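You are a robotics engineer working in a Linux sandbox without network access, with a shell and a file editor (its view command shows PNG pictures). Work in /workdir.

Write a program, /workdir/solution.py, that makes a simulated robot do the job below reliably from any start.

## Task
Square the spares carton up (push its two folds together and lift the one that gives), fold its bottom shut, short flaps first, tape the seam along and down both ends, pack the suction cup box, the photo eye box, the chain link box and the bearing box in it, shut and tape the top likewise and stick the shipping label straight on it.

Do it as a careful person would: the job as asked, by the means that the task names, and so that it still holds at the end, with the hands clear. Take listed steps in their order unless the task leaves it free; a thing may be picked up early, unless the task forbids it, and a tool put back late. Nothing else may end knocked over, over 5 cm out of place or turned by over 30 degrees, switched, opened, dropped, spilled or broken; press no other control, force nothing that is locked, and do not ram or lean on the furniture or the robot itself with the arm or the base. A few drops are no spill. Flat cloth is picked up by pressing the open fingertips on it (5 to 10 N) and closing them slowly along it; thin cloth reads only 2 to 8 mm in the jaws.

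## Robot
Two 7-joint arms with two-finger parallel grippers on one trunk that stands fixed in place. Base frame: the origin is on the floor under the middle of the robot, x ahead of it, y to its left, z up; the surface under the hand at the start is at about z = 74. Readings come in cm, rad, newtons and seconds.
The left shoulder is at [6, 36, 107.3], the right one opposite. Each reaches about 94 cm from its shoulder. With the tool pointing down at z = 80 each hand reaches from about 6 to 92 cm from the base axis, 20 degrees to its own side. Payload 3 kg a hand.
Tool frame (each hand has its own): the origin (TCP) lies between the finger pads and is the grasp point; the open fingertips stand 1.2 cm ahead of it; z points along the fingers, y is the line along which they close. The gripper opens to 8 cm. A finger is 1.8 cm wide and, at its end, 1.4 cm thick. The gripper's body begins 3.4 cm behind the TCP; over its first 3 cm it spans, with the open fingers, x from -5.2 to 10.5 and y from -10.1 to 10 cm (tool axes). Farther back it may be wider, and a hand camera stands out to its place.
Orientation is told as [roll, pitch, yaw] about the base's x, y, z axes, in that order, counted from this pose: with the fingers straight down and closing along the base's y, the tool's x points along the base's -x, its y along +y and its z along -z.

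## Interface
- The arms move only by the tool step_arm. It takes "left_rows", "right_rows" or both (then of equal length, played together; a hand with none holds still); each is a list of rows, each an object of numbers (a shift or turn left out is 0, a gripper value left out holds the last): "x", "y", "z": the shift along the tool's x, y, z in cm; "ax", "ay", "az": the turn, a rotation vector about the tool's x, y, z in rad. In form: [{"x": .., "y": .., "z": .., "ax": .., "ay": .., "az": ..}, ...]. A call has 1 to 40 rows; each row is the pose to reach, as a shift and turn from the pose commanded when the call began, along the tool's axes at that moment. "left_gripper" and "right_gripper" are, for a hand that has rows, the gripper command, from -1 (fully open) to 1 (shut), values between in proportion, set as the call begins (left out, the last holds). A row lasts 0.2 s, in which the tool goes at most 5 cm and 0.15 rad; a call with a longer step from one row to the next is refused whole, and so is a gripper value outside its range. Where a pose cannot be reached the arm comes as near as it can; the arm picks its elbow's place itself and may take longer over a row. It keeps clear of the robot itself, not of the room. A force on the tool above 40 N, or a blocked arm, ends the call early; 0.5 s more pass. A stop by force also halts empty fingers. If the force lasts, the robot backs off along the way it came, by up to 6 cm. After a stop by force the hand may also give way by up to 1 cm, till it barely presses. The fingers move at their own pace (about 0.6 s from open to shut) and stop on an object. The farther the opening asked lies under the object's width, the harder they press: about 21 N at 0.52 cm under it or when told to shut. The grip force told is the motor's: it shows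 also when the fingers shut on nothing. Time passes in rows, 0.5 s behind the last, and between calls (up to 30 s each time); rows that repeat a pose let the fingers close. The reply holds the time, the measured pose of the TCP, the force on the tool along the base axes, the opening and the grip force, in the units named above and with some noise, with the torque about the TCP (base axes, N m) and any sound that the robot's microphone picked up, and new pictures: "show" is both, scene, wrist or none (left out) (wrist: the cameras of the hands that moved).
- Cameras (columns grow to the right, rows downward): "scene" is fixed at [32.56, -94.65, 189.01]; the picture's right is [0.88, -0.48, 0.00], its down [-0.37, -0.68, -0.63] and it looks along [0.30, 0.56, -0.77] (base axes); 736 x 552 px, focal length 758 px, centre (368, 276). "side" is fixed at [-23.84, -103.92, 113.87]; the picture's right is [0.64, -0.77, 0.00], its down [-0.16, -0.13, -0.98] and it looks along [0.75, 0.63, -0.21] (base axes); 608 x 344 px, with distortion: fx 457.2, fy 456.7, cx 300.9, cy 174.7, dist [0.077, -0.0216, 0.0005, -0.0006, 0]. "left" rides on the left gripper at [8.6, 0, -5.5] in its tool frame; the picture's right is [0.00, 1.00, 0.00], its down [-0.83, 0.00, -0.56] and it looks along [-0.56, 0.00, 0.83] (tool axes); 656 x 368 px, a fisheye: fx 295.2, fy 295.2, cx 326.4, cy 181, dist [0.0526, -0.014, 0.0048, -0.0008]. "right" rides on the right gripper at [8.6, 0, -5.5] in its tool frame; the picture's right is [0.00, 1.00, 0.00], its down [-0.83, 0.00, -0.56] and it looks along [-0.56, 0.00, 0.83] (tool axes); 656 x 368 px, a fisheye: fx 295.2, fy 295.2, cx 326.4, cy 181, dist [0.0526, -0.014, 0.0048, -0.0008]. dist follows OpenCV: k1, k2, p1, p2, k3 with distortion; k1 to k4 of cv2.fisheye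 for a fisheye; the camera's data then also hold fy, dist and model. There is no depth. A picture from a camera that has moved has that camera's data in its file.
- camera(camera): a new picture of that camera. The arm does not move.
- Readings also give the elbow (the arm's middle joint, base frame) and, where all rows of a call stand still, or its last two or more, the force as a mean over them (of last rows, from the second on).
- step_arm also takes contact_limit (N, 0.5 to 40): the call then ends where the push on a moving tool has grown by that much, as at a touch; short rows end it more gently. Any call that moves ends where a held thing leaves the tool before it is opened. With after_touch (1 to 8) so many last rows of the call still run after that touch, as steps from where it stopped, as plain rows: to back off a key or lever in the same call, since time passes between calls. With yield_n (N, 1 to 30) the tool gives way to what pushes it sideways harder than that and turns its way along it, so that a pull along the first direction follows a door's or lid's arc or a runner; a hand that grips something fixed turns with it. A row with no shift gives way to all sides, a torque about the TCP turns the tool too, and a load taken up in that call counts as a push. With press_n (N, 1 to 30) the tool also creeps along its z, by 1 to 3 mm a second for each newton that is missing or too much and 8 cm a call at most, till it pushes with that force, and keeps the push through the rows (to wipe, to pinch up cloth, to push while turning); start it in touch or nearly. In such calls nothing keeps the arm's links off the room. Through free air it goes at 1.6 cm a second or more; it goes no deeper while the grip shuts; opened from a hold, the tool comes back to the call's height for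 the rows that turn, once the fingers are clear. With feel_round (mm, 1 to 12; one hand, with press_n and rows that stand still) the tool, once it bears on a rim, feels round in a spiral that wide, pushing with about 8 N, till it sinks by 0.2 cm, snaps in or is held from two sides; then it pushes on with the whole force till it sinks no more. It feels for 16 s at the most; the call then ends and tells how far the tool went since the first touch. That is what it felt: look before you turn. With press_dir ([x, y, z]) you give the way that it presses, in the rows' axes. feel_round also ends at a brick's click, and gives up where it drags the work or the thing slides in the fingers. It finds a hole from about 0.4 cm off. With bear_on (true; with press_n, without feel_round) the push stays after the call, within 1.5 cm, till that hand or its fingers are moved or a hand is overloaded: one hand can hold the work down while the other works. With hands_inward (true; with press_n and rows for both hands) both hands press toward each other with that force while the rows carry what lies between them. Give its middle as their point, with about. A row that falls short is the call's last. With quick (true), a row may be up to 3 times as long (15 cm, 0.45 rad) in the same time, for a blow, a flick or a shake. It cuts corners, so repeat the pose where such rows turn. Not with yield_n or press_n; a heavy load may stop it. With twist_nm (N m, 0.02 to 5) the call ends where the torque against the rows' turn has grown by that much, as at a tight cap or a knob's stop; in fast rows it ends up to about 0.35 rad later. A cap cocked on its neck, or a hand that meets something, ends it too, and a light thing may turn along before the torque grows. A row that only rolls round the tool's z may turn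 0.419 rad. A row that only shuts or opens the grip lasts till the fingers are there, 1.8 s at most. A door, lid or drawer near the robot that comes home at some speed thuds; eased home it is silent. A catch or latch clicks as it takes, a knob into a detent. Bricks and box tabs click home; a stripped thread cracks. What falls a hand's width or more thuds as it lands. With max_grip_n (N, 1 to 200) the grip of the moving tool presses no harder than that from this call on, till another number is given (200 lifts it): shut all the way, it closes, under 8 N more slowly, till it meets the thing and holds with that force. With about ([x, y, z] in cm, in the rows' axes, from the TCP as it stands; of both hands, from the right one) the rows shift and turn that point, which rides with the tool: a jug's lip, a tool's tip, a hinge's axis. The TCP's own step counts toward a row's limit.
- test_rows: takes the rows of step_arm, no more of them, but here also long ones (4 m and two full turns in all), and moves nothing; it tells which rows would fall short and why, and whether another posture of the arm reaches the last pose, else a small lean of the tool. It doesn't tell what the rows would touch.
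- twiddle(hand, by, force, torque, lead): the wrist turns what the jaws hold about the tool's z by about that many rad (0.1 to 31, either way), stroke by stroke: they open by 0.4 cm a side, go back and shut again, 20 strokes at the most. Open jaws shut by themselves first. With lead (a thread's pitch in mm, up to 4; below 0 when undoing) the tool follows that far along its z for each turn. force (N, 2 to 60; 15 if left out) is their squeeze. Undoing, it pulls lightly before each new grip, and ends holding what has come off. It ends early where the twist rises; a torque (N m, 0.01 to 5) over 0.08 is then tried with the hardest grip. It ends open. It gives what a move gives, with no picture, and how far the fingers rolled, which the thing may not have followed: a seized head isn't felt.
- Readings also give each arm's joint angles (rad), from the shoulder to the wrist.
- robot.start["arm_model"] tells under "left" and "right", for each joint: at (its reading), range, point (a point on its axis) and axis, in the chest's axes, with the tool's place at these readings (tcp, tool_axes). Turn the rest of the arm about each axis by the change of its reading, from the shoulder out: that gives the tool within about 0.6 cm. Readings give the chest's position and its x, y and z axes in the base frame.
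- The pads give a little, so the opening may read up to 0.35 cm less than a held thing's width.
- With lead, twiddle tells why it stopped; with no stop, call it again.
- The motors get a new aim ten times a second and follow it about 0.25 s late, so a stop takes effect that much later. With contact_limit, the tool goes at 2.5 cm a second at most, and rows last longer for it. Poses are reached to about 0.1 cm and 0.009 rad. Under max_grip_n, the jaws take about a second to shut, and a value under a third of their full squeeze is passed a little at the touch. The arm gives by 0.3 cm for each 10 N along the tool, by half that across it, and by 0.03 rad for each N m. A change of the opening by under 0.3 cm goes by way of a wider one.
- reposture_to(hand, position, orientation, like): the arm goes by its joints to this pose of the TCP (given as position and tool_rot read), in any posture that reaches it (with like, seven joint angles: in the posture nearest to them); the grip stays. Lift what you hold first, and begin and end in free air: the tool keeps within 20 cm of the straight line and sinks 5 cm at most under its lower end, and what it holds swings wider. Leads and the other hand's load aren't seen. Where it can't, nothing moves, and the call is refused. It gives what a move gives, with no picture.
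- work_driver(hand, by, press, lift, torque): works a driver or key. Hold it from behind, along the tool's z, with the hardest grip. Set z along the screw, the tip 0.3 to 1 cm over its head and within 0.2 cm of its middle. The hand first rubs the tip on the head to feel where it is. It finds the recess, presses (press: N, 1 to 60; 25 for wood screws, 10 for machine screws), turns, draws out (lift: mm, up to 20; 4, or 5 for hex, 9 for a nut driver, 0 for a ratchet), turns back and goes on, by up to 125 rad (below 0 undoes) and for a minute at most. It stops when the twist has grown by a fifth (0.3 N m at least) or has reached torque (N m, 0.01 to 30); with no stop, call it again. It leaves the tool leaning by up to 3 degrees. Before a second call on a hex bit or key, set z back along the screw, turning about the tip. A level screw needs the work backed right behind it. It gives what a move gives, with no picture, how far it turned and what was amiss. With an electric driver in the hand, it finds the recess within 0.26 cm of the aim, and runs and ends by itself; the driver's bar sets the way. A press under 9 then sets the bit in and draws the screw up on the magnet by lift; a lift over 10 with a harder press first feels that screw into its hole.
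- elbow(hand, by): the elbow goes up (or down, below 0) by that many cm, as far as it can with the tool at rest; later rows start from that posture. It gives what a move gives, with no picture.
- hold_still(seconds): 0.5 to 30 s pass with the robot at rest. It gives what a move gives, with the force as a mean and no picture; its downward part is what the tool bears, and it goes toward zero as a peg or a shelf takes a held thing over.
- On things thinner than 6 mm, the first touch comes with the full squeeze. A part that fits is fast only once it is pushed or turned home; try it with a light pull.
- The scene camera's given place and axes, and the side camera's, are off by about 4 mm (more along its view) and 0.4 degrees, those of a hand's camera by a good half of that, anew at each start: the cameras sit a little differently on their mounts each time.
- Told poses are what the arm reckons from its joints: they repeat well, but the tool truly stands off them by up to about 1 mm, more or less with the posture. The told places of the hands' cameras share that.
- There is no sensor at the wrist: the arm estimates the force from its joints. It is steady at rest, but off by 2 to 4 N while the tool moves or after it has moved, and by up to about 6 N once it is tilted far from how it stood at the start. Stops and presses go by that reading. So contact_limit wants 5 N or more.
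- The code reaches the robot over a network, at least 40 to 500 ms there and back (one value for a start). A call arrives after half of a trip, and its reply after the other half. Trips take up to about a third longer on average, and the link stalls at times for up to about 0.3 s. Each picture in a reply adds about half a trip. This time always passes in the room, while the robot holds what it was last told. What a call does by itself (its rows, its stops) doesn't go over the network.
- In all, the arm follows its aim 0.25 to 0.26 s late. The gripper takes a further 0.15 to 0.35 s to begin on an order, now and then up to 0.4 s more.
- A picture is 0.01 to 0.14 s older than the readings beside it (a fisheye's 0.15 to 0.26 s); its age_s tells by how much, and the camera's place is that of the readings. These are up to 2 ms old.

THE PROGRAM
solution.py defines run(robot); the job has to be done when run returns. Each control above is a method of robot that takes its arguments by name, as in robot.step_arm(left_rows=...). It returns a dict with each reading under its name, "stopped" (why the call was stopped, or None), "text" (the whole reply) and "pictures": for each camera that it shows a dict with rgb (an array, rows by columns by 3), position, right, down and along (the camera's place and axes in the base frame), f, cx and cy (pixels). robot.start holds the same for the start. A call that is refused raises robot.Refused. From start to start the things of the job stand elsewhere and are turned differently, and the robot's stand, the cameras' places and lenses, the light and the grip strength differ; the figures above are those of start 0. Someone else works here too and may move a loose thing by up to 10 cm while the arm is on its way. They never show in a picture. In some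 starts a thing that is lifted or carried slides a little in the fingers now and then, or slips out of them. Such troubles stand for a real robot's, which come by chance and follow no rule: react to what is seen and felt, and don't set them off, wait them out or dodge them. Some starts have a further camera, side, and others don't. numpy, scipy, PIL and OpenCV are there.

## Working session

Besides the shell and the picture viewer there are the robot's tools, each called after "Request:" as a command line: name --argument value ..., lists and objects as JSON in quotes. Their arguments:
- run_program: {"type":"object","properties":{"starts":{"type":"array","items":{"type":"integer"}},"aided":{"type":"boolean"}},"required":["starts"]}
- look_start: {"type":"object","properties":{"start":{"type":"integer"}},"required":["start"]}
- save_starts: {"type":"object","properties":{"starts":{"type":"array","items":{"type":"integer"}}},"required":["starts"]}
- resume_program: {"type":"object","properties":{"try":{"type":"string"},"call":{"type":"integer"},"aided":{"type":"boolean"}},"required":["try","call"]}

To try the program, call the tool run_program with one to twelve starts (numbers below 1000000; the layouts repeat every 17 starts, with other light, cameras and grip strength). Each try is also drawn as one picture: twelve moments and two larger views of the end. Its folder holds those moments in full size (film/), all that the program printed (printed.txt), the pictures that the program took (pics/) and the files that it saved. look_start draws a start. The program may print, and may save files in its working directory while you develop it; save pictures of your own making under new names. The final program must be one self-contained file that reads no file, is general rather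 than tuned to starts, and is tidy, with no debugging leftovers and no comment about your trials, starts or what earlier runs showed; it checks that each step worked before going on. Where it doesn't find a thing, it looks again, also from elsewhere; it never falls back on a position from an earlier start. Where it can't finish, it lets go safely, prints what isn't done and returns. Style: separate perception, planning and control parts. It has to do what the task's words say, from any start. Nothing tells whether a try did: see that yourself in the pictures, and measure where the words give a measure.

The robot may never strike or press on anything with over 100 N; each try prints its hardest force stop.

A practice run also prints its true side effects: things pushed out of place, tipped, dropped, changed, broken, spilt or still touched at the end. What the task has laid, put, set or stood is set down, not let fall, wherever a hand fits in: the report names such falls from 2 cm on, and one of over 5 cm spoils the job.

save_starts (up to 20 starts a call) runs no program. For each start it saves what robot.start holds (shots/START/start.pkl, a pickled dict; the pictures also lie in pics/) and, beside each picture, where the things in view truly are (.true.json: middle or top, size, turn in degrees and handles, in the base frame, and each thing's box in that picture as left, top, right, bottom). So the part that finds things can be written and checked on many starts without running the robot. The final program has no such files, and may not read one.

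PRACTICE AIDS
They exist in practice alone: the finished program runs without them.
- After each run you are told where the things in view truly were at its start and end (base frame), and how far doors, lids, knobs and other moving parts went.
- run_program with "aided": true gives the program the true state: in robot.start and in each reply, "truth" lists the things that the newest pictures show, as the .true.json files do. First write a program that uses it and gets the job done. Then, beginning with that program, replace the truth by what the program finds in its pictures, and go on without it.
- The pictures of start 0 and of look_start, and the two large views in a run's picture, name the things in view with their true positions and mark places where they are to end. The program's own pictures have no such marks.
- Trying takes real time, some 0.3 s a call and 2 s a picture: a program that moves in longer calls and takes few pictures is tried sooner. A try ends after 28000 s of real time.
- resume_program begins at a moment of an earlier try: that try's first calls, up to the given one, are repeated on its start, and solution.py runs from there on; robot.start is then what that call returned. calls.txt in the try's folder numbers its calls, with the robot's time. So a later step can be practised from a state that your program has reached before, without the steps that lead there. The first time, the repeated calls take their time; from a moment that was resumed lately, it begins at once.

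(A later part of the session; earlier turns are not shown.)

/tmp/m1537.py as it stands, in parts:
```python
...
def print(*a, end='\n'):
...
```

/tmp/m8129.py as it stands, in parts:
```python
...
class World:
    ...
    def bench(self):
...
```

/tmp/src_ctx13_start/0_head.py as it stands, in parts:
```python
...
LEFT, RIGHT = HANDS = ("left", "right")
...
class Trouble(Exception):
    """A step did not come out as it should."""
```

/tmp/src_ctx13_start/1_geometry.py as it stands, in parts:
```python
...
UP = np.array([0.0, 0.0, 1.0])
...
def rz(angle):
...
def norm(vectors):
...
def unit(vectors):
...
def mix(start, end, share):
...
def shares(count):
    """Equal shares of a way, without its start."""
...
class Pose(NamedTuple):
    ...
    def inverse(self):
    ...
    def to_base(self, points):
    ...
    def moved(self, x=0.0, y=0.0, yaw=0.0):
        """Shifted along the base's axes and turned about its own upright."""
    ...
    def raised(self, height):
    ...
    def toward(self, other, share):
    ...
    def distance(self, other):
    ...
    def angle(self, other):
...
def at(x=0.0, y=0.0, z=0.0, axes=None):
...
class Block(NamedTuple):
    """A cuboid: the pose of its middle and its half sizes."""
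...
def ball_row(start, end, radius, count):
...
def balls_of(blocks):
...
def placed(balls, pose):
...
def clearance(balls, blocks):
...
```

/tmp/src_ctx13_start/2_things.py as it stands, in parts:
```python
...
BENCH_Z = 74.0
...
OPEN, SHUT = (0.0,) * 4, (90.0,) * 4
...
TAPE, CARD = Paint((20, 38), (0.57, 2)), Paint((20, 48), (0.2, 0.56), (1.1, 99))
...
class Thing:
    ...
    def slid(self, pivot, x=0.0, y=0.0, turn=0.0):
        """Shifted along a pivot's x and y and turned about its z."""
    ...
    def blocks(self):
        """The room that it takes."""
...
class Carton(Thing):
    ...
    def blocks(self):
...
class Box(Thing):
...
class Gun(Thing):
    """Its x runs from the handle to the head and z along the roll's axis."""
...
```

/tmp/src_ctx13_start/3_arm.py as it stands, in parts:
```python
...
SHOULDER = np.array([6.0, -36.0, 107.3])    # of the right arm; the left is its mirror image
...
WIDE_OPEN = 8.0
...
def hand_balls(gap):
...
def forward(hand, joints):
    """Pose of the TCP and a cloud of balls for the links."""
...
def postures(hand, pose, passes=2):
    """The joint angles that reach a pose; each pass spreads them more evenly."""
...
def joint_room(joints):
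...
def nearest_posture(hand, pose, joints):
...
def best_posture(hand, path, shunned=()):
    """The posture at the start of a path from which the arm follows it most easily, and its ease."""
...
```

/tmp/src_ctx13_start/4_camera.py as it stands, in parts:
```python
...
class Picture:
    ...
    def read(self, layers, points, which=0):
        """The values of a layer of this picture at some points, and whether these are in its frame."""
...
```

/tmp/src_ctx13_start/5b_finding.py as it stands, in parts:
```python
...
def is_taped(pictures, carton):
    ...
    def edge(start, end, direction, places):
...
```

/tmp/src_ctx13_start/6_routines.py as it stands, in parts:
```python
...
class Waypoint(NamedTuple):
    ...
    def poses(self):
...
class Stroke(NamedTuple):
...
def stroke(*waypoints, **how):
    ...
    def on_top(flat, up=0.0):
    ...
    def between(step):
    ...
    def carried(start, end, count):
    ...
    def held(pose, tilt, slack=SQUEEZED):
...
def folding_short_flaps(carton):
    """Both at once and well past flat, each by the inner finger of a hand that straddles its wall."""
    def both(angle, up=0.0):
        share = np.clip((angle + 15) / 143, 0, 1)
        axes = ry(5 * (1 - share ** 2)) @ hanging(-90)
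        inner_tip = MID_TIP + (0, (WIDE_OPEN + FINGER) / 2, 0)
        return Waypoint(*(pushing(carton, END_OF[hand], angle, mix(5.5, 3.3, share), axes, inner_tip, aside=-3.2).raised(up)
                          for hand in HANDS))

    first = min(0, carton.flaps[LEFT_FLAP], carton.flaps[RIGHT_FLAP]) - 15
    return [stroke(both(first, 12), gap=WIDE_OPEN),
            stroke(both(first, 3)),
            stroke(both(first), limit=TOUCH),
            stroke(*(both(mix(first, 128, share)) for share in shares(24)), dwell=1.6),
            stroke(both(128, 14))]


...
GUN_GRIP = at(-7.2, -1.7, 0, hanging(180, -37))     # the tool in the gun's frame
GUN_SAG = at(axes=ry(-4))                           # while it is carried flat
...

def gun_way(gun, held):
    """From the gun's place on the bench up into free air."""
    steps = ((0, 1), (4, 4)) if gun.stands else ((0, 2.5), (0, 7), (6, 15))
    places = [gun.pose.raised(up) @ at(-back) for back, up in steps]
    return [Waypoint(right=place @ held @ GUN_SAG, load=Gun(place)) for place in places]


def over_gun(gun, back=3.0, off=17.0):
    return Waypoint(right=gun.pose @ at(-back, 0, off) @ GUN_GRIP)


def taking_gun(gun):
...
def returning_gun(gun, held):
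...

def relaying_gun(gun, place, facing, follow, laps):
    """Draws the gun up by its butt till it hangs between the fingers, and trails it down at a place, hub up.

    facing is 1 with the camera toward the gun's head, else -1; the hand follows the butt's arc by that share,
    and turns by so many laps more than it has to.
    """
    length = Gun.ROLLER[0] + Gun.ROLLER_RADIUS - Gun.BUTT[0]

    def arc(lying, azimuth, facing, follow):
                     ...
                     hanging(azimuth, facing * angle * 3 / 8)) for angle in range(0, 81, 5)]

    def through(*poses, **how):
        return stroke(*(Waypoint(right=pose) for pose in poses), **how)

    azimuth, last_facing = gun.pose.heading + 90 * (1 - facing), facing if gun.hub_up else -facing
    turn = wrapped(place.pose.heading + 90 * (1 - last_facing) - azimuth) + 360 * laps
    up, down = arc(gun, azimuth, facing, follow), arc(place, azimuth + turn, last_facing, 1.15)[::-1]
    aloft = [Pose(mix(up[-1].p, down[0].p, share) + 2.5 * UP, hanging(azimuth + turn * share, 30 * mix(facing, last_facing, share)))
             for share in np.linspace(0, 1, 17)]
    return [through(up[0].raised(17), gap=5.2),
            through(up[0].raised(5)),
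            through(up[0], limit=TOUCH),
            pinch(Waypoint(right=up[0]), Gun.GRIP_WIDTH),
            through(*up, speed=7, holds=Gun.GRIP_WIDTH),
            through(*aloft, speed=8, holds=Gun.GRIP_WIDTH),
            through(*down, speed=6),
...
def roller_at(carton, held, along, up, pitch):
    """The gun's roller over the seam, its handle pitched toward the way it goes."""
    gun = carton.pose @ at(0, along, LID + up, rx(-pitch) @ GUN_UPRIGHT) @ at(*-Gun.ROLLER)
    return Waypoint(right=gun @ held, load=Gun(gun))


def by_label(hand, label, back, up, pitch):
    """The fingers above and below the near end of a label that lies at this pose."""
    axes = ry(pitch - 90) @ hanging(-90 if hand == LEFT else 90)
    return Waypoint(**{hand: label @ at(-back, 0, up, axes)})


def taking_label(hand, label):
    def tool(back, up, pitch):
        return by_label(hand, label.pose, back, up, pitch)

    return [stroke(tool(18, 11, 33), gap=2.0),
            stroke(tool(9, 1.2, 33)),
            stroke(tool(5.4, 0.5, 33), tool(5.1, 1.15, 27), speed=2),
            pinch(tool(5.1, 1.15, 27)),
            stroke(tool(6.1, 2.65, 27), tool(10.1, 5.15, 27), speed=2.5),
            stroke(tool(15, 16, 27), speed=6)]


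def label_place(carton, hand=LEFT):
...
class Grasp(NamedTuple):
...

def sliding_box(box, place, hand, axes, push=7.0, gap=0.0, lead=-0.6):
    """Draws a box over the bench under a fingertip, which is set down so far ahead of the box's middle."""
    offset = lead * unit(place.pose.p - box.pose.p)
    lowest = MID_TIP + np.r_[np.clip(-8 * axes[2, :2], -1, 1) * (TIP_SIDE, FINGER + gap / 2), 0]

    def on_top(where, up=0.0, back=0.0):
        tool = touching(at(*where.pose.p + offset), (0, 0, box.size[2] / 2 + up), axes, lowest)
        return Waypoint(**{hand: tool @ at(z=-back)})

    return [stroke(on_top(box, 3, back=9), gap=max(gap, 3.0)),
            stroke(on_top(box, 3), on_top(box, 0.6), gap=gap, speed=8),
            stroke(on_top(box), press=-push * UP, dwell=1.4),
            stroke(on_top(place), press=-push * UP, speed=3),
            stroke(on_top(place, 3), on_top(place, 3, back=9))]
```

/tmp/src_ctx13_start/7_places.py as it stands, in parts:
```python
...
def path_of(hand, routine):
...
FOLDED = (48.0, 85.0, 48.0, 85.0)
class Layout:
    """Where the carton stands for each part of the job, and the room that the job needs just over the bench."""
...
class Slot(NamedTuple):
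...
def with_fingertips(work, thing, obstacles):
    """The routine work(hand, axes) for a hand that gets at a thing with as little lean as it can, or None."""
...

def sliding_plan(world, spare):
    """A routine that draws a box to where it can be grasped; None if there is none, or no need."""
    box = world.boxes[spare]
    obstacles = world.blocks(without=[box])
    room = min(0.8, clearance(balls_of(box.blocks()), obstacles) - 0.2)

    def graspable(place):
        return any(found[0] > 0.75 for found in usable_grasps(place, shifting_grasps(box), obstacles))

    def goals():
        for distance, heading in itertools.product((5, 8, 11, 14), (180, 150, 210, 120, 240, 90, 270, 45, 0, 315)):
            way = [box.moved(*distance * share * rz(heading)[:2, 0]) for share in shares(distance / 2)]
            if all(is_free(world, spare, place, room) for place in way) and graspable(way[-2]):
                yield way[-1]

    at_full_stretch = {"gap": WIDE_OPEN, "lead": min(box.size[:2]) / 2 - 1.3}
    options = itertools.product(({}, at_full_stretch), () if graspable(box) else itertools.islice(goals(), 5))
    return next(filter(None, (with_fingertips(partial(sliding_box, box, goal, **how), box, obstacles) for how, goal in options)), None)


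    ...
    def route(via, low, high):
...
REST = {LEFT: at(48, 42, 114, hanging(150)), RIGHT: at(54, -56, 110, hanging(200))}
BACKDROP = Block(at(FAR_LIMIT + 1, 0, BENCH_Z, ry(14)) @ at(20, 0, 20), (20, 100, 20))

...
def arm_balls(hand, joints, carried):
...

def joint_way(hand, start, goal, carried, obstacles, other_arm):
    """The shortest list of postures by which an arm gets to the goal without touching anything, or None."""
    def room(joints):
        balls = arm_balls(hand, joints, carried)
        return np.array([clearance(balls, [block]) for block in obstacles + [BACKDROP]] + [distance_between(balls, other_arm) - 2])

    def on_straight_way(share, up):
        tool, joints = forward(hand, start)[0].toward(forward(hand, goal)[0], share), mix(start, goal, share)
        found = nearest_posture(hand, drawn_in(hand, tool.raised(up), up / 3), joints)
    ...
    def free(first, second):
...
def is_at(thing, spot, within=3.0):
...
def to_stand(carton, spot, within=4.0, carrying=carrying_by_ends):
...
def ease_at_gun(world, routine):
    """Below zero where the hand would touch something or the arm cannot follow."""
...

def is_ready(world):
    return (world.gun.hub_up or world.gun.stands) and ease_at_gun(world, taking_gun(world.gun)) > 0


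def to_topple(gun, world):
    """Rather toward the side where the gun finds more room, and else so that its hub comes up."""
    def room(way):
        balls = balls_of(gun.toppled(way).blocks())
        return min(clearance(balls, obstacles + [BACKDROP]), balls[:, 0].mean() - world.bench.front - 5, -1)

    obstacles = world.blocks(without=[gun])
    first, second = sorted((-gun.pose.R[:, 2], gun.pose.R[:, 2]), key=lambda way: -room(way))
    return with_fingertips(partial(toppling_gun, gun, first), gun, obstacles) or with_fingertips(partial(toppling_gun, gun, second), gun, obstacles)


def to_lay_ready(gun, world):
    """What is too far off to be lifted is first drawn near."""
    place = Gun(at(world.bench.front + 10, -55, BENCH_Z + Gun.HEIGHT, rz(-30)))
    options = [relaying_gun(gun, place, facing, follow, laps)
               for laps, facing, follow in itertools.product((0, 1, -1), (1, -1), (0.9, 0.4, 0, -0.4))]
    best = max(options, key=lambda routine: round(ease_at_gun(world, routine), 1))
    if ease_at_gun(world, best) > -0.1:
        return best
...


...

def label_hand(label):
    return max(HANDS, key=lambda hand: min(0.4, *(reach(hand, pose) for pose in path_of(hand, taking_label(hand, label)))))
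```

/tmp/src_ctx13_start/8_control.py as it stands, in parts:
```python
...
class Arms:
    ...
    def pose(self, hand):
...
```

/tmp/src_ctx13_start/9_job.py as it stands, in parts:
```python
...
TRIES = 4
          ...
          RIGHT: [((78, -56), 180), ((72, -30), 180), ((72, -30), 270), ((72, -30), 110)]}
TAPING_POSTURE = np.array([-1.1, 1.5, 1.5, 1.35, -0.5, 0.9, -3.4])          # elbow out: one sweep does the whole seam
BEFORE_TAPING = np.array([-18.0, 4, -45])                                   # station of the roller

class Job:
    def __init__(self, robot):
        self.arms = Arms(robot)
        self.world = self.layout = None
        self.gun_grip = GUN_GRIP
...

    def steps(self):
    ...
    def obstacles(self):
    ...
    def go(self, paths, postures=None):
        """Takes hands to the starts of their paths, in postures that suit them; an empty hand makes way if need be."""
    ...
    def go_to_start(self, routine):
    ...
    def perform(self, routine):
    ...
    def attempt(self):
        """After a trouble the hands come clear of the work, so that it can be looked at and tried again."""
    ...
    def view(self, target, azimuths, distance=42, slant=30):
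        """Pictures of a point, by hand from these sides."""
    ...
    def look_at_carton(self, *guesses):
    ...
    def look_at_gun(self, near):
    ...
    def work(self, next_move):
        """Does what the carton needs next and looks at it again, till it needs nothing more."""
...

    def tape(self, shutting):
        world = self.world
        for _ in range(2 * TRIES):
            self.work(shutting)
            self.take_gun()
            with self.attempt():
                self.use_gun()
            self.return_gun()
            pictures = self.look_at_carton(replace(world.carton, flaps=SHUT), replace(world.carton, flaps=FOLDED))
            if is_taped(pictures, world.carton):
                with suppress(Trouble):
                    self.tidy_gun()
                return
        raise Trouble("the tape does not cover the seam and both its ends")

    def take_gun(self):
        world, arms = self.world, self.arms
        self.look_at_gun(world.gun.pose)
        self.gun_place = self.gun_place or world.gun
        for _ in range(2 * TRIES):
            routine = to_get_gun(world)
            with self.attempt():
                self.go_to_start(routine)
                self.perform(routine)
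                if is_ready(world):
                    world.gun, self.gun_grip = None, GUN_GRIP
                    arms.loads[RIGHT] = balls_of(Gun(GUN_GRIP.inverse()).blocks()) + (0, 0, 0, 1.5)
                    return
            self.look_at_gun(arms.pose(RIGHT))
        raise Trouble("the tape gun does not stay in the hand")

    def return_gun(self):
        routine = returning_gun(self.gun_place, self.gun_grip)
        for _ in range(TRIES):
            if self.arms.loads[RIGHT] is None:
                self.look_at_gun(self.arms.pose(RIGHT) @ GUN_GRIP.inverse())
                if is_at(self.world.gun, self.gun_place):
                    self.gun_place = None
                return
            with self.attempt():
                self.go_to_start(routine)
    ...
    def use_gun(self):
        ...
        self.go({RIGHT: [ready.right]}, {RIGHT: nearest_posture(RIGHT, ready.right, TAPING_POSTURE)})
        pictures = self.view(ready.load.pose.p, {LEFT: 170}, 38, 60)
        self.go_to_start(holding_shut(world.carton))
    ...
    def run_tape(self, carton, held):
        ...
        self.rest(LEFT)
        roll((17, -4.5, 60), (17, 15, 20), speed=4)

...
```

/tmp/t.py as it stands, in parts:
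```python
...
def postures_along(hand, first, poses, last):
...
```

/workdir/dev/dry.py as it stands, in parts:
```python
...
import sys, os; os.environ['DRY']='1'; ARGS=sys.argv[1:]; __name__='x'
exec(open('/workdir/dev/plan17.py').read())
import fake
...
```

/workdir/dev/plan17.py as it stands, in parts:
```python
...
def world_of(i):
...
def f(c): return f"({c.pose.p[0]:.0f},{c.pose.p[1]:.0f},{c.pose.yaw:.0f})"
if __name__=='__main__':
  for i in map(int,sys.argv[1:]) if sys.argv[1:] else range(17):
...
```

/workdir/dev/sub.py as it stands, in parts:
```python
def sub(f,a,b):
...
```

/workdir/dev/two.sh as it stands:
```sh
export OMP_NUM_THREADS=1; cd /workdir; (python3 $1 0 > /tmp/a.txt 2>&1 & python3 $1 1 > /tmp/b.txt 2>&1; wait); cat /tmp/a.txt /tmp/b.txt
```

```bash
cd /workdir; cat > /tmp/e1.py <<'EOF'
exec(open('/workdir/dev/sub.py').read())
R,P,J='src/6_routines.py','src/7_places.py','src/9_job.py'
between(R,'def gun_way(','def over_gun(','''def gun_way(gun, held):
    """From the gun's place on the bench to just over it."""
    places = [gun.pose.raised(up) @ at(-back) for back, up in ((0, 2.5), (3, 6))]
    return [Waypoint(right=place @ held @ GUN_SAG, load=Gun(place)) for place in places]


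''')
sub(R,'def relaying_gun(gun, place, facing, follow, laps):','def relaying_gun(gun, place, lift, facing, follow, laps):')
sub(R,'mix(up[-1].p, down[0].p, share) + 2.5 * UP','mix(up[-1].p, down[0].p, share) + lift * UP')
sub(R,'''    return Waypoint(right=gun @ held, load=Gun(gun))

''','''    return Waypoint(right=gun @ held, load=Gun(gun))


BEFORE_TAPING = np.array([-18.0, 4, -45])       # stations of the roller
AFTER_TAPING = np.array([[17.0, 8, 30], [10, 8, 10], [1, 8, 7], [-8, 8, 0], [-15, 7, -25]])


def route_to_seam(gun, carton, held):
    """Poses of the hand that swing the gun upright on its way to the carton, the roll low over the bench."""
    start, end = gun_way(gun, held)[-1].right, roller_at(carton, held, *BEFORE_TAPING).right
    roll = held.inverse() @ at(*Gun.ROLL)
    low = at(*(end @ roll).p[:2], BENCH_Z + 12, (end @ roll).R)
    return [start, *((start @ roll).toward(low, share) @ roll.inverse() for share in shares(6)), end]


def route_from_seam(gun, carton, held):
    """Over the carton's back edge, which is away from the edge of the bench, and on to the gun's place."""
    over = [roller_at(carton.slid(carton.pose, across), held, *station).right for across, station in zip((0, 6, 8, 6, 2), AFTER_TAPING)]
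    return over + route_to_seam(gun, carton, held)[::-1]

''')
sub(R,'stroke(on_top(box), press=-push * UP, dwell=1.4)','stroke(on_top(box), press=-7 * UP, dwell=1.4)')
sub(R,'def sliding_box(box, place, hand, axes, push=7.0, gap=0.0, lead=-0.6):','def sliding_box(box, place, push, gap, lead, hand, axes):')
sub(R,'''share = np.clip((angle + 15) / 143, 0, 1)''','''share = np.clip((angle + 15) / 140, 0, 1)''')
sub(R,'both(mix(first, 128, share))','both(mix(first, 125, share))'); sub(R,'both(128, 14)','both(125, 14)')
sub(P,'''def sliding_plan(world, spare):''','''def to_slide(box, goals, obstacles, push=7.0):
    """With the shut fingers on its middle or, at the arm's full stretch, with one open finger near its edge."""
    manners = ((0.0, -0.6), (WIDE_OPEN, min(box.size[:2]) / 2 - 1.3))
    routines = (with_fingertips(partial(sliding_box, box, goal, push, *manner), box, obstacles)
                for manner, goal in itertools.product(manners, goals))
    return next(filter(None, routines), None)


def sliding_plan(world, spare):''')
between(P,'    at_full_stretch = {"gap"','\n\nLIFTS','''    return None if graspable(box) else to_slide(box, itertools.islice(goals(), 5), obstacles)
''')
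sub(P,'''BACKDROP = Block(''','''GUN_POSTURE = np.array([-0.7, 0.8, 0.1, 1.6, 1.1, 0.5, -2.0])           # from it the gun swings upright without rising
TAPING_POSTURE = np.array([-1.1, 1.5, 1.5, 1.35, -0.5, 0.9, -3.4])      # elbow out: one sweep does the whole seam
BACKDROP = Block(''')
sub(P,'''def joint_way(hand''','''def postures_along(hand, start, route, goal, carried, obstacles):
    """Postures in small steps from a start to a goal, through those poses of a route that lie ahead and are free."""
    tool = forward(hand, start)[0]
    nearest = np.argmin([tool.distance(pose) + tool.angle(pose) / 5 for pose in route])
    stages = [postures(hand, pose)[::2] for pose in route[nearest + 1:-1] if clearance(placed(carried, pose), obstacles) > 0.5]
    ways, costs = start[None, None], np.zeros(1)
    for stage in filter(len, stages + [goal[None]]):
        options = costs[:, None] + cdist(ways[:, -1], stage, "sqeuclidean") - np.minimum(joint_room(stage), 0.4)
        ways, costs = np.hstack([ways[options.argmin(0)], stage[:, None]]), options.min(0)
    return ways[0, 1:-1]


def joint_way(hand''')
between(P,'def is_ready(world):','def to_topple','''def can_be_taken(world):
    return world.gun.hub_up and ease_at_gun(world, taking_gun(world.gun)) > 0


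def lies_handy(world):
    """Whether the gun can be taken in the posture that suits its way to the carton."""
    found = (nearest_posture(RIGHT, pose, GUN_POSTURE) for pose in path_of(RIGHT, taking_gun(world.gun)))
    return can_be_taken(world) and all(joint_room(joints) > 0.2 and norm(joints - GUN_POSTURE) < 1.7 for joints in found)


''')
between(P,'def to_lay_ready(gun, world):','def label_hand','''def to_relay(gun, place, world):
    """Over whatever stands between the gun and the place."""
    way = ball_row(gun.pose.to_base(Gun.ROLLER), place.pose.to_base(Gun.ROLLER), 3.0, 12)
    lift = next((lift for lift in (2.5, 12.0) if clearance(way[1:] + (0, 0, lift, 0), world.blocks(without=[gun])) > 0), 26.0)
    options = [relaying_gun(gun, place, lift, facing, follow, laps)
               for laps, facing, follow in itertools.product((0, 1, -1), (1, -1), (0.9, 0.4, 0, -0.4))]
    best = max(options, key=lambda routine: round(ease_at_gun(world, routine), 1))
    return best if ease_at_gun(world, best) > -0.1 else None


def to_draw_gun_near(gun, place, world):
    butt = gun.pose.to_base(Gun.BUTT)
    too_far = norm((butt - SHOULDER)[:2]) - 72
    roll = Box(at(*gun.pose.to_base(Gun.ROLL)), (9.0, 9.0, 2 * Gun.HEIGHT), TAPE)
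    nearer = roll.moved(*np.clip(too_far - 3, 4, 16) * unit(place.pose.p - butt)[:2])
    return to_slide(roll, [nearer], world.blocks(without=[gun]), 15.0) if too_far > 0 else None


def to_lay_handy(world):
    """The routine that brings a gun that rests awkwardly nearer to being taken, or None."""
    gun, place = world.gun, Gun(at(world.bench.front + 12, -57, BENCH_Z + Gun.HEIGHT, rz(-5)))
    return to_topple(gun, world) if gun.stands else to_relay(gun, place, world) or to_draw_gun_near(gun, place, world)


def to_make_way(carton, layout, gun):
    spot = max(layout.packing, layout.labelling, key=lambda spot: spot.pose.distance(gun.pose))
    return to_stand(carton, replace(carton, pose=spot.pose.raised(carton.pose.p[2] - spot.pose.p[2])))


''')
between(J,'TAPING_POSTURE =','\n\nclass Job','')
between(J,'    def tape(self, shutting):','        pictures = self.view(ready.load','''    def tape(self, shutting):
        for _ in range(2 * TRIES):
            self.ready_gun()
            self.work(shutting)
            with self.attempt():
                self.take_gun()
                self.use_gun()
            self.return_gun()
            if self.seam_is_taped():
                with suppress(Trouble):
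                    self.tidy_gun()
                return
        raise Trouble("the tape does not cover the seam and both its ends")

    def seam_is_taped(self):
        world = self.world
        pictures = self.look_at_carton(replace(world.carton, flaps=SHUT), replace(world.carton, flaps=FOLDED))
        if world.carton.flaps == SHUT and not is_taped(pictures, world.carton):
            pictures += self.view(world.carton.pose.p, {LEFT: world.carton.pose.yaw + 90, RIGHT: world.carton.pose.yaw - 90}, 34, 45)
        return is_taped(pictures, world.carton)

    def ready_gun(self):
        """Sees to it that the gun lies as it can be taken; the carton makes way if need be."""
        world = self.world
        for _ in range(2 * TRIES):
            routine, near = None if lies_handy(world) else to_lay_handy(world), world.gun.pose
            if routine is not None:
                with self.attempt():
                    self.go_to_start(routine)
                    self.perform(routine)
                near = self.arms.pose(*routine[0].waypoints[0].poses())
                self.look_at_carton(world.carton)
            elif can_be_taken(world):
                return
            else:
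                self.work(lambda carton: to_make_way(carton, self.layout, world.gun))
            self.look_at_gun(near)
        raise Trouble("the tape gun lies where it cannot be taken")

    def take_gun(self):
        world = self.world
        self.look_at_gun(world.gun.pose)
        if not can_be_taken(world):
            raise Trouble("the tape gun has been moved")
        self.gun_place = self.gun_place or world.gun
        start = over_gun(world.gun).right
        if lies_handy(world):
            self.go({RIGHT: [start]}, {RIGHT: nearest_posture(RIGHT, start, GUN_POSTURE)})
        else:
            self.go_to_start(taking_gun(world.gun))
        self.perform(taking_gun(world.gun))
        world.gun, self.gun_grip = None, GUN_GRIP
        self.arms.loads[RIGHT] = balls_of(Gun(GUN_GRIP.inverse()).blocks()) + (0, 0, 0, 1.5)

    def carry_gun(self, route, wish):
        """Takes the gun along a route, to end in about the posture that is wished for."""
        arms, goal = self.arms, nearest_posture(RIGHT, route[-1], wish)
        if goal is None:
            raise Trouble("the arm does not reach there with the tape gun")
        for joints in postures_along(RIGHT, arms.joints(RIGHT), route, goal, arms.carried(RIGHT), self.obstacles() + [BACKDROP]):
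            self.go({RIGHT: [forward(RIGHT, joints)[0]]}, {RIGHT: joints})
        self.go({RIGHT: route[-1:]}, {RIGHT: goal})

    def return_gun(self):
        for _ in range(TRIES):
            if self.arms.loads[RIGHT] is None:
                self.look_at_gun(self.arms.pose(RIGHT) @ GUN_GRIP.inverse() if self.world.gun is None else self.world.gun.pose)
                if self.gun_place is not None and is_at(self.world.gun, self.gun_place):
                    self.gun_place = None
                return
            with self.attempt():
                self.carry_gun(route_from_seam(self.gun_place, self.world.carton, self.gun_grip), GUN_POSTURE)
                self.perform(returning_gun(self.gun_place, self.gun_grip))
        raise Trouble("the tape gun cannot be put back")

    def tidy_gun(self):
        for _ in range(TRIES):
            if self.gun_place is None:
                return
            self.ready_gun()
            with self.attempt():
                self.take_gun()
            self.return_gun()
        raise Trouble("the tape gun does not lie in its place")

    def use_gun(self):
        world, arms = self.world, self.arms
        ready = roller_at(world.carton, GUN_GRIP, *BEFORE_TAPING)
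        self.carry_gun(route_to_seam(arms.aims[RIGHT], world.carton, GUN_GRIP), TAPING_POSTURE)
''')
sub(J,'roll((17, -4.5, 60), (17, 15, 20), speed=4)','roll((17, -4.5, 60), AFTER_TAPING[0], speed=4)')
sub(R,'''def route_to_seam(gun, carton, held):''','''def route_to_seam(start, carton, held):''')
sub(R,'''    start, end = gun_way(gun, held)[-1].right, roller_at(carton, held, *BEFORE_TAPING).right
    roll = held.inverse() @ at(*Gun.ROLL)
''','''    end, roll = roller_at(carton, held, *BEFORE_TAPING).right, held.inverse() @ at(*Gun.ROLL)
''')
sub(R,'route_to_seam(gun, carton, held)[::-1]','route_to_seam(gun_way(gun, held)[-1].right, carton, held)[::-1]')
EOF
python3 /tmp/e1.py; cat > /tmp/t1.py <<'EOF'
exec(open('/workdir/dev/plan17.py').read().split("if __name__")[0])
np.set_printoptions(precision=2,suppress=True,linewidth=170)
load=np.vstack([hand_balls(2.3),balls_of(Gun(GUN_GRIP.inverse()).blocks())+(0,0,0,1.5)]); ROLL=GUN_GRIP.inverse()@at(*Gun.ROLL)
other=arm_balls(LEFT,best_posture(LEFT,[REST[LEFT]])[0],hand_balls(8))
def carry(w,q,route,wish,verbose=False):
    goal=nearest_posture(RIGHT,route[-1],wish); O=w.obstacles(without=[w.gun])
    Q=[q,*postures_along(RIGHT,q,route,goal,load,O+[BACKDROP]),goal]; P=[]; extra=0
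    for a,b in zip(Q,Q[1:]):
        way=joint_way(RIGHT,a,b,load,O,other)
        if way is None: return goal,'NOWAY'
        extra+=len(way)-2
        P+=[(forward(RIGHT,mix(u,v,s))[0]@ROLL).p for u,v in zip(way,way[1:]) for s in shares(4)]
        if verbose: print(b,P[-1].round(),len(way))
    P=np.array(P); return goal,f'n{len(Q)-1}+{extra} step{np.abs(np.diff(Q,axis=0)).max():.1f} room{joint_room(np.array(Q)).min():.2f} x{P[:,0].min():.0f}-{P[:,0].max():.0f} z{P[:,2].max():.0f}'
for i in range(int(sys.argv[1]),17,2):
    w=world_of(i); L=Layout(w); out=[]
    for c in (L.taping,L.sealing):
        w.carton=replace(c,flaps=FOLDED); s=gun_way(w.gun,GUN_GRIP)[-1].right; q=nearest_posture(RIGHT,s,GUN_POSTURE)
        q,r=carry(w,q,route_to_seam(s,w.carton,GUN_GRIP),TAPING_POSTURE); out.append(r)
        w.carton=replace(c,flaps=SHUT); R=route_from_seam(w.gun,w.carton,GUN_GRIP)
        q=nearest_posture(RIGHT,R[0],np.array(eval(sys.argv[2])) if sys.argv[2:] else np.array([-0.3,1.3,1.9,1.5,-0.9,1.2,-2.2]))
        q,r=carry(w,q,R,GUN_POSTURE,i==0 and c is L.taping); out.append(r)
    print(i,lies_handy(w),f'{max(norm(nearest_posture(RIGHT,p,GUN_POSTURE)-GUN_POSTURE) for p in path_of(RIGHT,taking_gun(w.gun))):.1f}',*out,sep=' | ')
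EOF
grep -n "elbow" -A14 runs/057_start39/calls.txt | cut -c1-260 | head -5; ls runs/057_start39
```

```text
288:288 592.1 s elbow
289-289 600.8 s step_arm
290-290 603.1 s step_arm
291-291 605.4 s reposture_to
292-292 608.0 s reposture_to
calls.txt
film
film.png
lines.txt
log.pkl
marks.pkl
pics
printed.txt
solution.py
```

```bash
cd /tmp; ls -t *.py | head -8; grep -h "np.array(\[" $(ls -t *.py | head -8 | grep -v -e '^m.py' -e e1.py -e t1.py) | cut -c1-220 | head -8
```

```text
t1.py
e1.py
m.py
t.py
base.py
m1537.py
tail.py
e6.py
UP = np.array([0.0, 0.0, 1.0])
    return np.array([[1, 0, 0], [0, c, -s], [0, s, c]])
    return np.array([[c, 0, s], [0, 1, 0], [-s, 0, c]])
    return np.array([[c, -s, 0], [s, c, 0], [0, 0, 1]])
    return Pose(np.array([x, y, z], float), np.eye(3) if axes is None else axes)
    ROLL, ROLL_RADIUS, HUB_RADIUS = np.array([3.6, 0.87, 0.0]), 5.4, 3.75
    ROLLER, ROLLER_RADIUS = np.array([14.15, -5.05, 0.0]), 1.2
    BUTT = np.array([-13.3, -1.75, 0.0])
```

```bash
cd /tmp; grep -l "postures_along\|base.py" *.py | head; cat t.py | cut -c1-250 | head -20
```

```text
base.py
e1.py
t.py
t1.py
exec(open('/workdir/dev/plan17.py').read().split("if __name__")[0])
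np.set_printoptions(precision=2,suppress=True,linewidth=170)
def postures_along(hand, first, poses, last):
    stages = [stage for stage in (postures(hand, pose)[::2] for pose in poses) if len(stage)]
    ways, costs = first[None, None], np.zeros(1)
    for stage in stages + [last[None]]:
        options = costs[:, None] + cdist(ways[:, -1], stage, "sqeuclidean") - np.minimum(joint_room(stage), 0.4)
        ways, costs = np.hstack([ways[options.argmin(0)], stage[:, None]]), options.min(0)
    return ways[0, 1:-1]
ROLL=GUN_GRIP.inverse()@at(*Gun.ROLL)
def swing(a,b):
    a,b=a@ROLL,b@ROLL
    return [Pose(np.r_[m.p[:2],mix(a.p[2],BENCH_Z+12,s)],m.R)@ROLL.inverse() for s in shares(6) for m in [a.toward(b,s)]]
def show(w,Q):
    load=np.vstack([hand_balls(2.3),balls_of(Gun(GUN_GRIP.inverse()).blocks())+(0,0,0,1.5)])
    for a,q in zip([Q[0]]+list(Q),Q):
        B=[arm_balls(RIGHT,mix(a,q,s),load) for s in (.25,.5,.75,1)]
        print('  ',q,(forward(RIGHT,q)[0]@ROLL).p.round(),f'step {np.abs(q-a).max():.2f} room {joint_room(q):.2f}',*(f'{min(clearance(b,o) for b in B):.1f}' for o in ([w.bench.block()],w.carton.blocks(),[BACKDROP])))
def G(x,y,h,a): return Gun(at(x,y,76.9,rz(h)@rx(180*a))@at(*-Gun.ROLL))
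S=[G(69,-40,125,0),G(73,-40,125,0),G(73,-59,82,0),G(61,-55,170,1),G(65,-55,170,1),G(75,-47,33,1),G(78,-44,88,1),G(67,-54,-144,1),G(70,-54,-80,0),G(82,-62,0,1)]
```

```bash
cd /workdir; cat dev/dry.py | cut -c1-260
```

```text
"""dry run of the whole job on an ideal world with a kinematic robot"""
import sys, os; os.environ['DRY']='1'; ARGS=sys.argv[1:]; __name__='x'
exec(open('/workdir/dev/plan17.py').read())
import fake
exec(open('/workdir/dev/log.py').read())
class R:
    class Refused(Exception): pass
    def __init__(s):
        s.q={LEFT:np.array([.18,.25,.1,1.75,-.03,1.15,.29]),RIGHT:np.array([-.03,-.06,.01,2.39,0,.81,-.02])}; s.t=0; s.gap={h:8. for h in HANDS}
        s.cmd={h:forward(h,s.q[h])[0] for h in HANDS}; s.start=s.reply()
    def reply(s):
        r=dict(clock=s.t,stopped=None)
        for h in HANDS: r.update({h+'_position':s.cmd[h].p,h+'_tool_rot':Rotation.from_matrix(s.cmd[h].R@hanging(180)).as_euler('xyz'),h+'_force':[0,0,0],h+'_finger_gap':s.gap[h],h+'_joint angles':s.q[h]})
        return r
    def hold_still(s,seconds): s.t+=seconds; return s.reply()
    def camera(s,camera): return dict(pictures={camera:dict(rgb=np.zeros((2,2,3)),right=[1,0,0],down=[0,1,0],along=[0,0,1],position=[0,0,0],f=1,fy=1,cx=0,cy=0,dist=[0]*4)})
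    def reposture_to(s,hand,position,orientation,like):
        s.cmd[hand]=Pose(np.array(position),Rotation.from_euler('xyz',orientation).as_matrix()@hanging(180)); s.q[hand]=np.array(like); s.t+=2; return s.reply()
    def elbow(s,hand,by):
        o=postures(hand,s.cmd[hand],300); s.q[hand]=o[norm(o-[-1.18,1.3,1.67,2.14,-1.87,.81,-2.51]).argmin()]; return s.reply()
    def step_arm(s,**kw):
        hs=[h for h in HANDS if h+'_rows' in kw]; c0=dict(s.cmd); m=[9,'']; err=0; dq=0; ap=99; cl=99; last=dict(c0)
        for h in hs:
            if h+'_gripper' in kw: s.gap[h]=max((1-kw[h+'_gripper'])*4,HOLDS[0] or 0)
        w=JOB.world
        for i in range(len(kw[hs[0]+'_rows'])):
            s.t+=.2
            for h in hs:
                r=kw[h+'_rows'][i]; P=c0[h]@at(r['x'],r['y'],r['z'],Rotation.from_rotvec([r['ax'],r['ay'],r['az']]).as_matrix()); M=MIRROR[h]
                assert P.distance(last[h])<5 and P.angle(last[h])<8.5; last[h]=P
                q,e=fake.ik(s.q[h],M@P.p,M@P.R@M); dq=max(dq,np.abs(q-s.q[h]).max()); s.q[h]=q; s.cmd[h]=P; err=max(err,e*30)
                room=np.minimum(q-JOINT_MIN,JOINT_MAX-q)
                if room.min()<m[0]: m=[room.min(),f'{h[0]}q{room.argmin()+1}']
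            if i%3==0 or i==len(kw[hs[0]+'_rows'])-1:
                B={h:arm_balls(h,s.q[h],hand_balls(s.gap[h])) for h in HANDS}; ap=min(ap,distance_between(*B.values()))
                if w: cl=min(cl,clearance(np.vstack([forward(h,s.q[h])[1] for h in HANDS]),w.obstacles(without=[w.carton] if STEP<5 else [])))
        if 'press_n' in kw:
            for h in hs: s.cmd[h]=GOAL[0].poses()[h]
        s.t+=.7
        if m[0]<.15 or err>.1 or dq>.5 or ap<-.6 or cl<-.4: print(f'    !! {ROUTINE[0]} m{m[0]:.2f}({m[1]}) err{err:.1f} dq{dq:.2f} apart{ap:.1f} links{cl:.1f}')
        return s.reply()
HOLDS=[None]; GOAL=[None]; ROUTINE=['']; NAMES={}
_stroke=stroke
def stroke(*a,**k):
    s=_stroke(*a,**k); f=sys._getframe(1); NAMES[id(s)]=f'{f.f_code.co_name}:{f.f_lineno}'; return s
_play=Arms.play
def play(self,step):
    HOLDS[0]=step.holds; GOAL[0]=step.waypoints[-1]; ROUTINE[0]=NAMES.get(id(step)); a=dict(self.aims); _play(self,step)
    l=step.waypoints[-1].load
    if isinstance(l,Box): TRUE.boxes[[s for s in SPARES if sorted(s.size)==sorted(l.size)][0]]=l
    if ROUTINE[0].startswith('sliding') and step.press is not None:
        (h,p),=step.waypoints[-1].poses().items(); s=min(SPARES,key=lambda s:TRUE.boxes[s].pose.distance(a[h])); TRUE.boxes[s]=replace(TRUE.boxes[s],pose=TRUE.boxes[s].pose.moved(*(p.p-a[h].p)[:2]))
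Arms.play=play
def feel(self,waypoints,*a): self.play(stroke(*waypoints[:9])); return 8
Arms.feel=feel
def calibrated(p,w): return {h:at() for h in HANDS},w
def find_world(p): return replace(TRUE,boxes=dict(TRUE.boxes))
def find_carton(p,w,g): return g[0]
def track_carton(p,c,a): return c
def find_box(p,w,s): b=TRUE.boxes[s]; return replace(b,pose=at(*b.pose.p[:2],74+b.size[2]/2,b.pose.R))
def find_gun(p,w): return TRUE.gun
def find_feeder(p,w):
    h=label_hand(w.feeder); c=clearance(np.vstack([placed(hand_balls(2),x) for x in path_of(h,taking_label(h,w.feeder))]),w.carton.blocks())
    if c<5: print('label clearance',round(c,1),h,brief(w.carton))
    return TRUE.feeder
def find_label(p,place): return Label(place)
def find_held(p,t,tool): return t
def is_taped(p,c): return True
def find_packed(p,c,s): b=TRUE.boxes[s]; return replace(b,pose=c.pose.inverse()@b.pose@at(z=-(1.2 if s in (SUCTION_CUPS,CHAIN_LINKS) else .2)))
_go=Job.go
def go(self,paths,postures=None):
    for h,p in paths.items():
        q,e=best_posture(h,p)
        if e<0.0 and postures is None: print('    ?? ease',h,round(e,2),sys._getframe(2).f_code.co_name,brief(self.world.carton),' '.join(f'{reach(h,x):.1f}' for x in p)); 
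        if q is None and postures is None: print(' '.join(f'{a.distance(b):.0f}/{a.angle(b):.0f}' for a,b in zip(p,p[1:]))); raise SystemError
    return _go(self,paths,postures)
Job.go=go
def logged(n): pass
def print(*a,**k):
    if not (isinstance(a[0],str) and a[0][0].isdigit() and a[0].endswith(']')): _print(*a,**k,flush=True)
if os.environ.get('XFILE'): exec(open(os.environ['XFILE']).read())
for i in map(int,ARGS):
    TRUE=world_of(i); print('== start',i); run(R())
```

```bash
cd /workdir; python3 - <<'EOF'
s=open('/tmp/t1.py').read()
a=s.index("        q=nearest_posture(RIGHT,R[0]"); b=s.index("        q,r=carry(w,q,R,GUN")
s=s[:a]+'''        q=nearest_posture(RIGHT,roller_at(c,GUN_GRIP,-4,1.2,7).right,np.array([-1.18,1.3,1.67,2.14,-1.87,.81,-2.51])); S=np.array([(-4,1.2,7),(10.8,1.2,7),(12.9,1.8,70),(13.4,-.6,85),(13,-4.7,85),(17,-4.5,60),AFTER_TAPING[0]])
        import fake
        for a,b in zip(S,S[1:]):
            for s in shares(12): P=roller_at(c,GUN_GRIP,*mix(a,b,s)).right; q,_=fake.ik(q,P.p,P.R)
'''+s[b:]
open('/tmp/t1.py','w').write(s)
EOF
time bash dev/two.sh /tmp/t1.py
```

```text
[-0.87  1.    1.8   1.95 -1.72  0.92 -2.34] [ 68.  -8. 111.] 2
[-0.93  1.07  1.74  1.83 -1.62  0.82 -2.55] [ 75. -15. 111.] 2
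[-1.07  1.16  1.73  1.77 -1.41  0.74 -2.79] [ 78. -25. 110.] 2
[-1.16  1.33  1.68  1.58 -0.86  0.77 -3.17] [ 80. -36. 106.] 2
[-1.12  1.47  1.6   1.35 -0.53  0.9  -3.35] [ 81. -42.  99.] 2
[-1.12  1.59  1.47  1.38 -0.51  0.79 -3.51] [ 81. -42.  86.] 2
[-1.12  1.44  1.27  1.34 -0.16  0.68 -3.35] [ 81. -45.  86.] 2
[-1.1   1.32  1.08  1.33  0.14  0.61 -3.15] [ 81. -49.  85.] 2
[-1.03  1.18  0.84  1.34  0.47  0.59 -2.94] [ 81. -53.  85.] 2
[-0.92  1.05  0.57  1.36  0.74  0.61 -2.66] [ 81. -57.  84.] 2
[-0.65  0.92  0.08  1.4   0.94  0.77 -1.86] [ 81. -64.  84.] 2
0 | True | 0.6 | n6+0 step0.8 room0.10 x81-81 z99 | n11+0 step0.8 room0.13 x60-81 z111 | n6+0 step0.8 room0.10 x81-81 z92 | n11+0 step0.8 room0.10 x60-81 z104
2 | True | 0.6 | n6+1 step1.0 room0.10 x76-81 z99 | n11+1 step1.0 room0.13 x60-81 z111 | n6+1 step1.0 room0.10 x76-81 z94 | n11+1 step1.0 room0.10 x60-81 z104
4 | True | 0.6 | n6+0 step0.8 room0.10 x80-81 z99 | n11+0 step0.8 room0.13 x60-81 z111 | n6+0 step0.8 room0.10 x80-81 z92 | n11+0 step0.8 room0.10 x60-81 z104
6 | True | 0.5 | n7+0 step0.5 room0.10 x75-81 z99 | n12+0 step0.5 room0.13 x60-81 z111 | n7+0 step0.5 room0.10 x75-81 z92 | n12+0 step0.6 room0.10 x60-81 z104
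8 | True | 0.6 | n7+1 step0.6 room0.10 x76-81 z99 | n12+1 step0.6 room0.10 x60-81 z111 | n7+1 step0.6 room0.10 x76-81 z92 | n12+1 step0.6 room0.10 x60-81 z104
10 | True | 0.7 | n6+1 step1.2 room0.10 x77-81 z99 | n11+1 step1.2 room0.10 x60-81 z111 | n6+1 step1.2 room0.10 x77-81 z94 | n11+1 step1.2 room0.10 x60-81 z104
12 | True | 0.7 | n5+1 step1.2 room0.10 x81-86 z99 | n10+1 step1.2 room0.10 x60-86 z111 | n5+1 step1.2 room0.10 x81-86 z92 | n10+1 step1.2 room0.10 x60-86 z104
14 | True | 0.8 | n5+1 step1.4 room0.10 x80-84 z99 | n10+1 step1.4 room0.10 x59-84 z111 | n5+1 step1.4 room0.10 x80-84 z94 | n10+1 step1.4 room0.10 x59-84 z104
16 | True | 0.6 | n5+1 step1.2 room0.10 x81-84 z99 | n10+1 step1.2 room0.10 x60-84 z111 | n5+1 step1.2 room0.10 x81-84 z92 | n10+1 step1.2 room0.10 x60-84 z104
1 | True | 0.8 | n7+0 step0.5 room0.10 x77-81 z99 | n12+0 step0.5 room0.10 x60-81 z111 | n7+0 step0.5 room0.10 x77-81 z92 | n12+0 step0.6 room0.10 x60-81 z104
3 | True | 0.7 | n5+1 step1.3 room0.10 x81-86 z99 | n10+1 step1.3 room0.13 x60-86 z111 | n5+1 step1.3 room0.10 x81-86 z92 | n10+1 step1.3 room0.10 x60-86 z104
5 | True | 0.6 | n5+1 step1.2 room0.10 x81-86 z99 | n10+1 step1.2 room0.10 x60-86 z111 | n5+1 step1.2 room0.10 x81-86 z92 | n10+1 step1.2 room0.10 x60-86 z104
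7 | True | 0.6 | n7+0 step0.6 room0.10 x76-81 z99 | n12+0 step0.6 room0.10 x60-81 z111 | n7+0 step0.6 room0.10 x76-81 z92 | n12+0 step0.6 room0.10 x60-81 z104
9 | False | 1.7 | n4+1 step1.9 room0.10 x81-86 z99 | n9+1 step1.9 room0.10 x60-86 z111 | n4+1 step1.9 room0.10 x81-86 z95 | n9+1 step1.9 room0.10 x60-86 z104
11 | True | 1.0 | n4+1 step1.6 room0.10 x81-86 z99 | n9+1 step1.6 room0.10 x60-87 z111 | n4+1 step1.6 room0.10 x81-86 z95 | n9+1 step1.6 room0.10 x60-87 z104
13 | True | 0.7 | n5+1 step1.3 room0.10 x78-81 z99 | n10+1 step1.3 room0.10 x60-81 z111 | n5+1 step1.3 room0.10 x78-81 z94 | n10+1 step1.3 room0.10 x60-81 z104
15 | True | 0.6 | n7+0 step0.6 room0.10 x76-81 z99 | n12+0 step0.6 room0.10 x60-81 z111 | n7+0 step0.6 room0.10 x76-81 z92 | n12+0 step0.6 room0.10 x60-81 z104
real	2m25.647s
user	4m15.517s
sys	0m0.195s
```

```bash
cd /workdir; python3 - <<'EOF'
exec(open('/workdir/dev/sub.py').read())
sub('src/9_job.py','self.obstacles() + [BACKDROP]):','self.obstacles()):')
s=open('/tmp/t1.py').read().replace('O+[BACKDROP]','O').replace('i==0 and c is L.taping','False').replace('for c in (L.taping,L.sealing):','for c in (L.taping,):'); open('/tmp/t1.py','w').write(s)
exec(open('/workdir/dev/plan17.py').read().split("if __name__")[0])
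np.set_printoptions(precision=2,suppress=True,linewidth=170)
for i in (9,11):
    w=world_of(i); print(f(w.gun), best_posture(RIGHT,path_of(RIGHT,taking_gun(w.gun))))
    for p in path_of(RIGHT,taking_gun(w.gun)): print(nearest_posture(RIGHT,p,GUN_POSTURE))
EOF
bash dev/two.sh /tmp/t1.py
```

```text
(86,-53,-12) (array([ 0.3 ,  0.58, -0.48,  1.89,  1.12,  0.16, -0.88]), np.float64(0.5359661358442901))
[ 0.2   0.55 -0.37  1.91  1.    0.11 -0.81]
[-0.    0.86 -0.13  1.65  1.24  0.   -1.08]
[-0.11  0.98  0.02  1.54  1.34 -0.08 -1.25]
[-0.11  0.98  0.02  1.54  1.34 -0.08 -1.25]
[-0.46  1.01  0.5   1.55  1.24 -0.35 -1.48]
[-0.58  0.89  0.61  1.76  1.12 -0.41 -1.37]
(86,-56,4) (array([-0.12,  0.57, -0.18,  1.78,  1.05,  0.33, -1.25]), np.float64(0.5763157425379503))
[-0.22  0.56 -0.07  1.79  0.96  0.29 -1.2 ]
[-0.26  0.87  0.02  1.56  1.13  0.2  -1.38]
[-0.29  0.99  0.07  1.48  1.19  0.16 -1.48]
[-0.29  0.99  0.07  1.48  1.19  0.16 -1.48]
[-0.39  0.94  0.2   1.51  1.28  0.1  -1.65]
[-0.45  0.8   0.25  1.67  1.35  0.09 -1.72]
0 | True | 0.6 | n7+0 step0.4 room0.10 x81-81 z99 | n12+0 step0.5 room0.13 x60-81 z111
2 | True | 0.6 | n7+2 step0.5 room0.10 x78-81 z99 | n12+2 step0.5 room0.13 x60-81 z111
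4 | True | 0.6 | n7+0 step0.4 room0.10 x80-81 z99 | n12+0 step0.5 room0.13 x60-81 z111
6 | True | 0.5 | n7+0 step0.5 room0.10 x75-81 z99 | n12+0 step0.5 room0.13 x60-81 z111
8 | True | 0.6 | n7+1 step0.6 room0.10 x76-81 z99 | n12+1 step0.6 room0.10 x60-81 z111
10 | True | 0.7 | n7+2 step0.7 room0.10 x79-81 z99 | n12+2 step0.7 room0.10 x60-81 z111
12 | True | 0.7 | n7+0 step0.4 room0.10 x81-86 z99 | n12+0 step0.5 room0.10 x60-86 z111
14 | True | 0.8 | n7+2 step0.7 room0.10 x80-84 z99 | n12+2 step0.7 room0.10 x59-84 z111
16 | True | 0.6 | n7+0 step0.4 room0.10 x81-84 z99 | n12+0 step0.5 room0.10 x60-84 z111
1 | True | 0.8 | n7+0 step0.5 room0.10 x77-81 z99 | n12+0 step0.5 room0.10 x60-81 z111
3 | True | 0.7 | n7+0 step0.5 room0.10 x81-86 z99 | n12+0 step0.5 room0.13 x60-86 z111
5 | True | 0.6 | n7+0 step0.4 room0.10 x81-85 z99 | n12+0 step0.5 room0.10 x60-86 z111
7 | True | 0.6 | n7+0 step0.6 room0.10 x76-81 z99 | n12+0 step0.6 room0.10 x60-81 z111
9 | False | 1.7 | n7+3 step1.6 room0.02 x76-86 z99 | n12+4 step1.7 room0.04 x60-86 z111
11 | True | 1.0 | n7+1 step0.8 room0.10 x81-86 z99 | n12+1 step0.8 room0.10 x60-87 z111
13 | True | 0.7 | n7+1 step0.7 room0.10 x78-81 z99 | n12+1 step0.7 room0.10 x60-81 z111
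15 | True | 0.6 | n7+0 step0.6 room0.10 x76-81 z99 | n12+0 step0.6 room0.10 x60-81 z111
```

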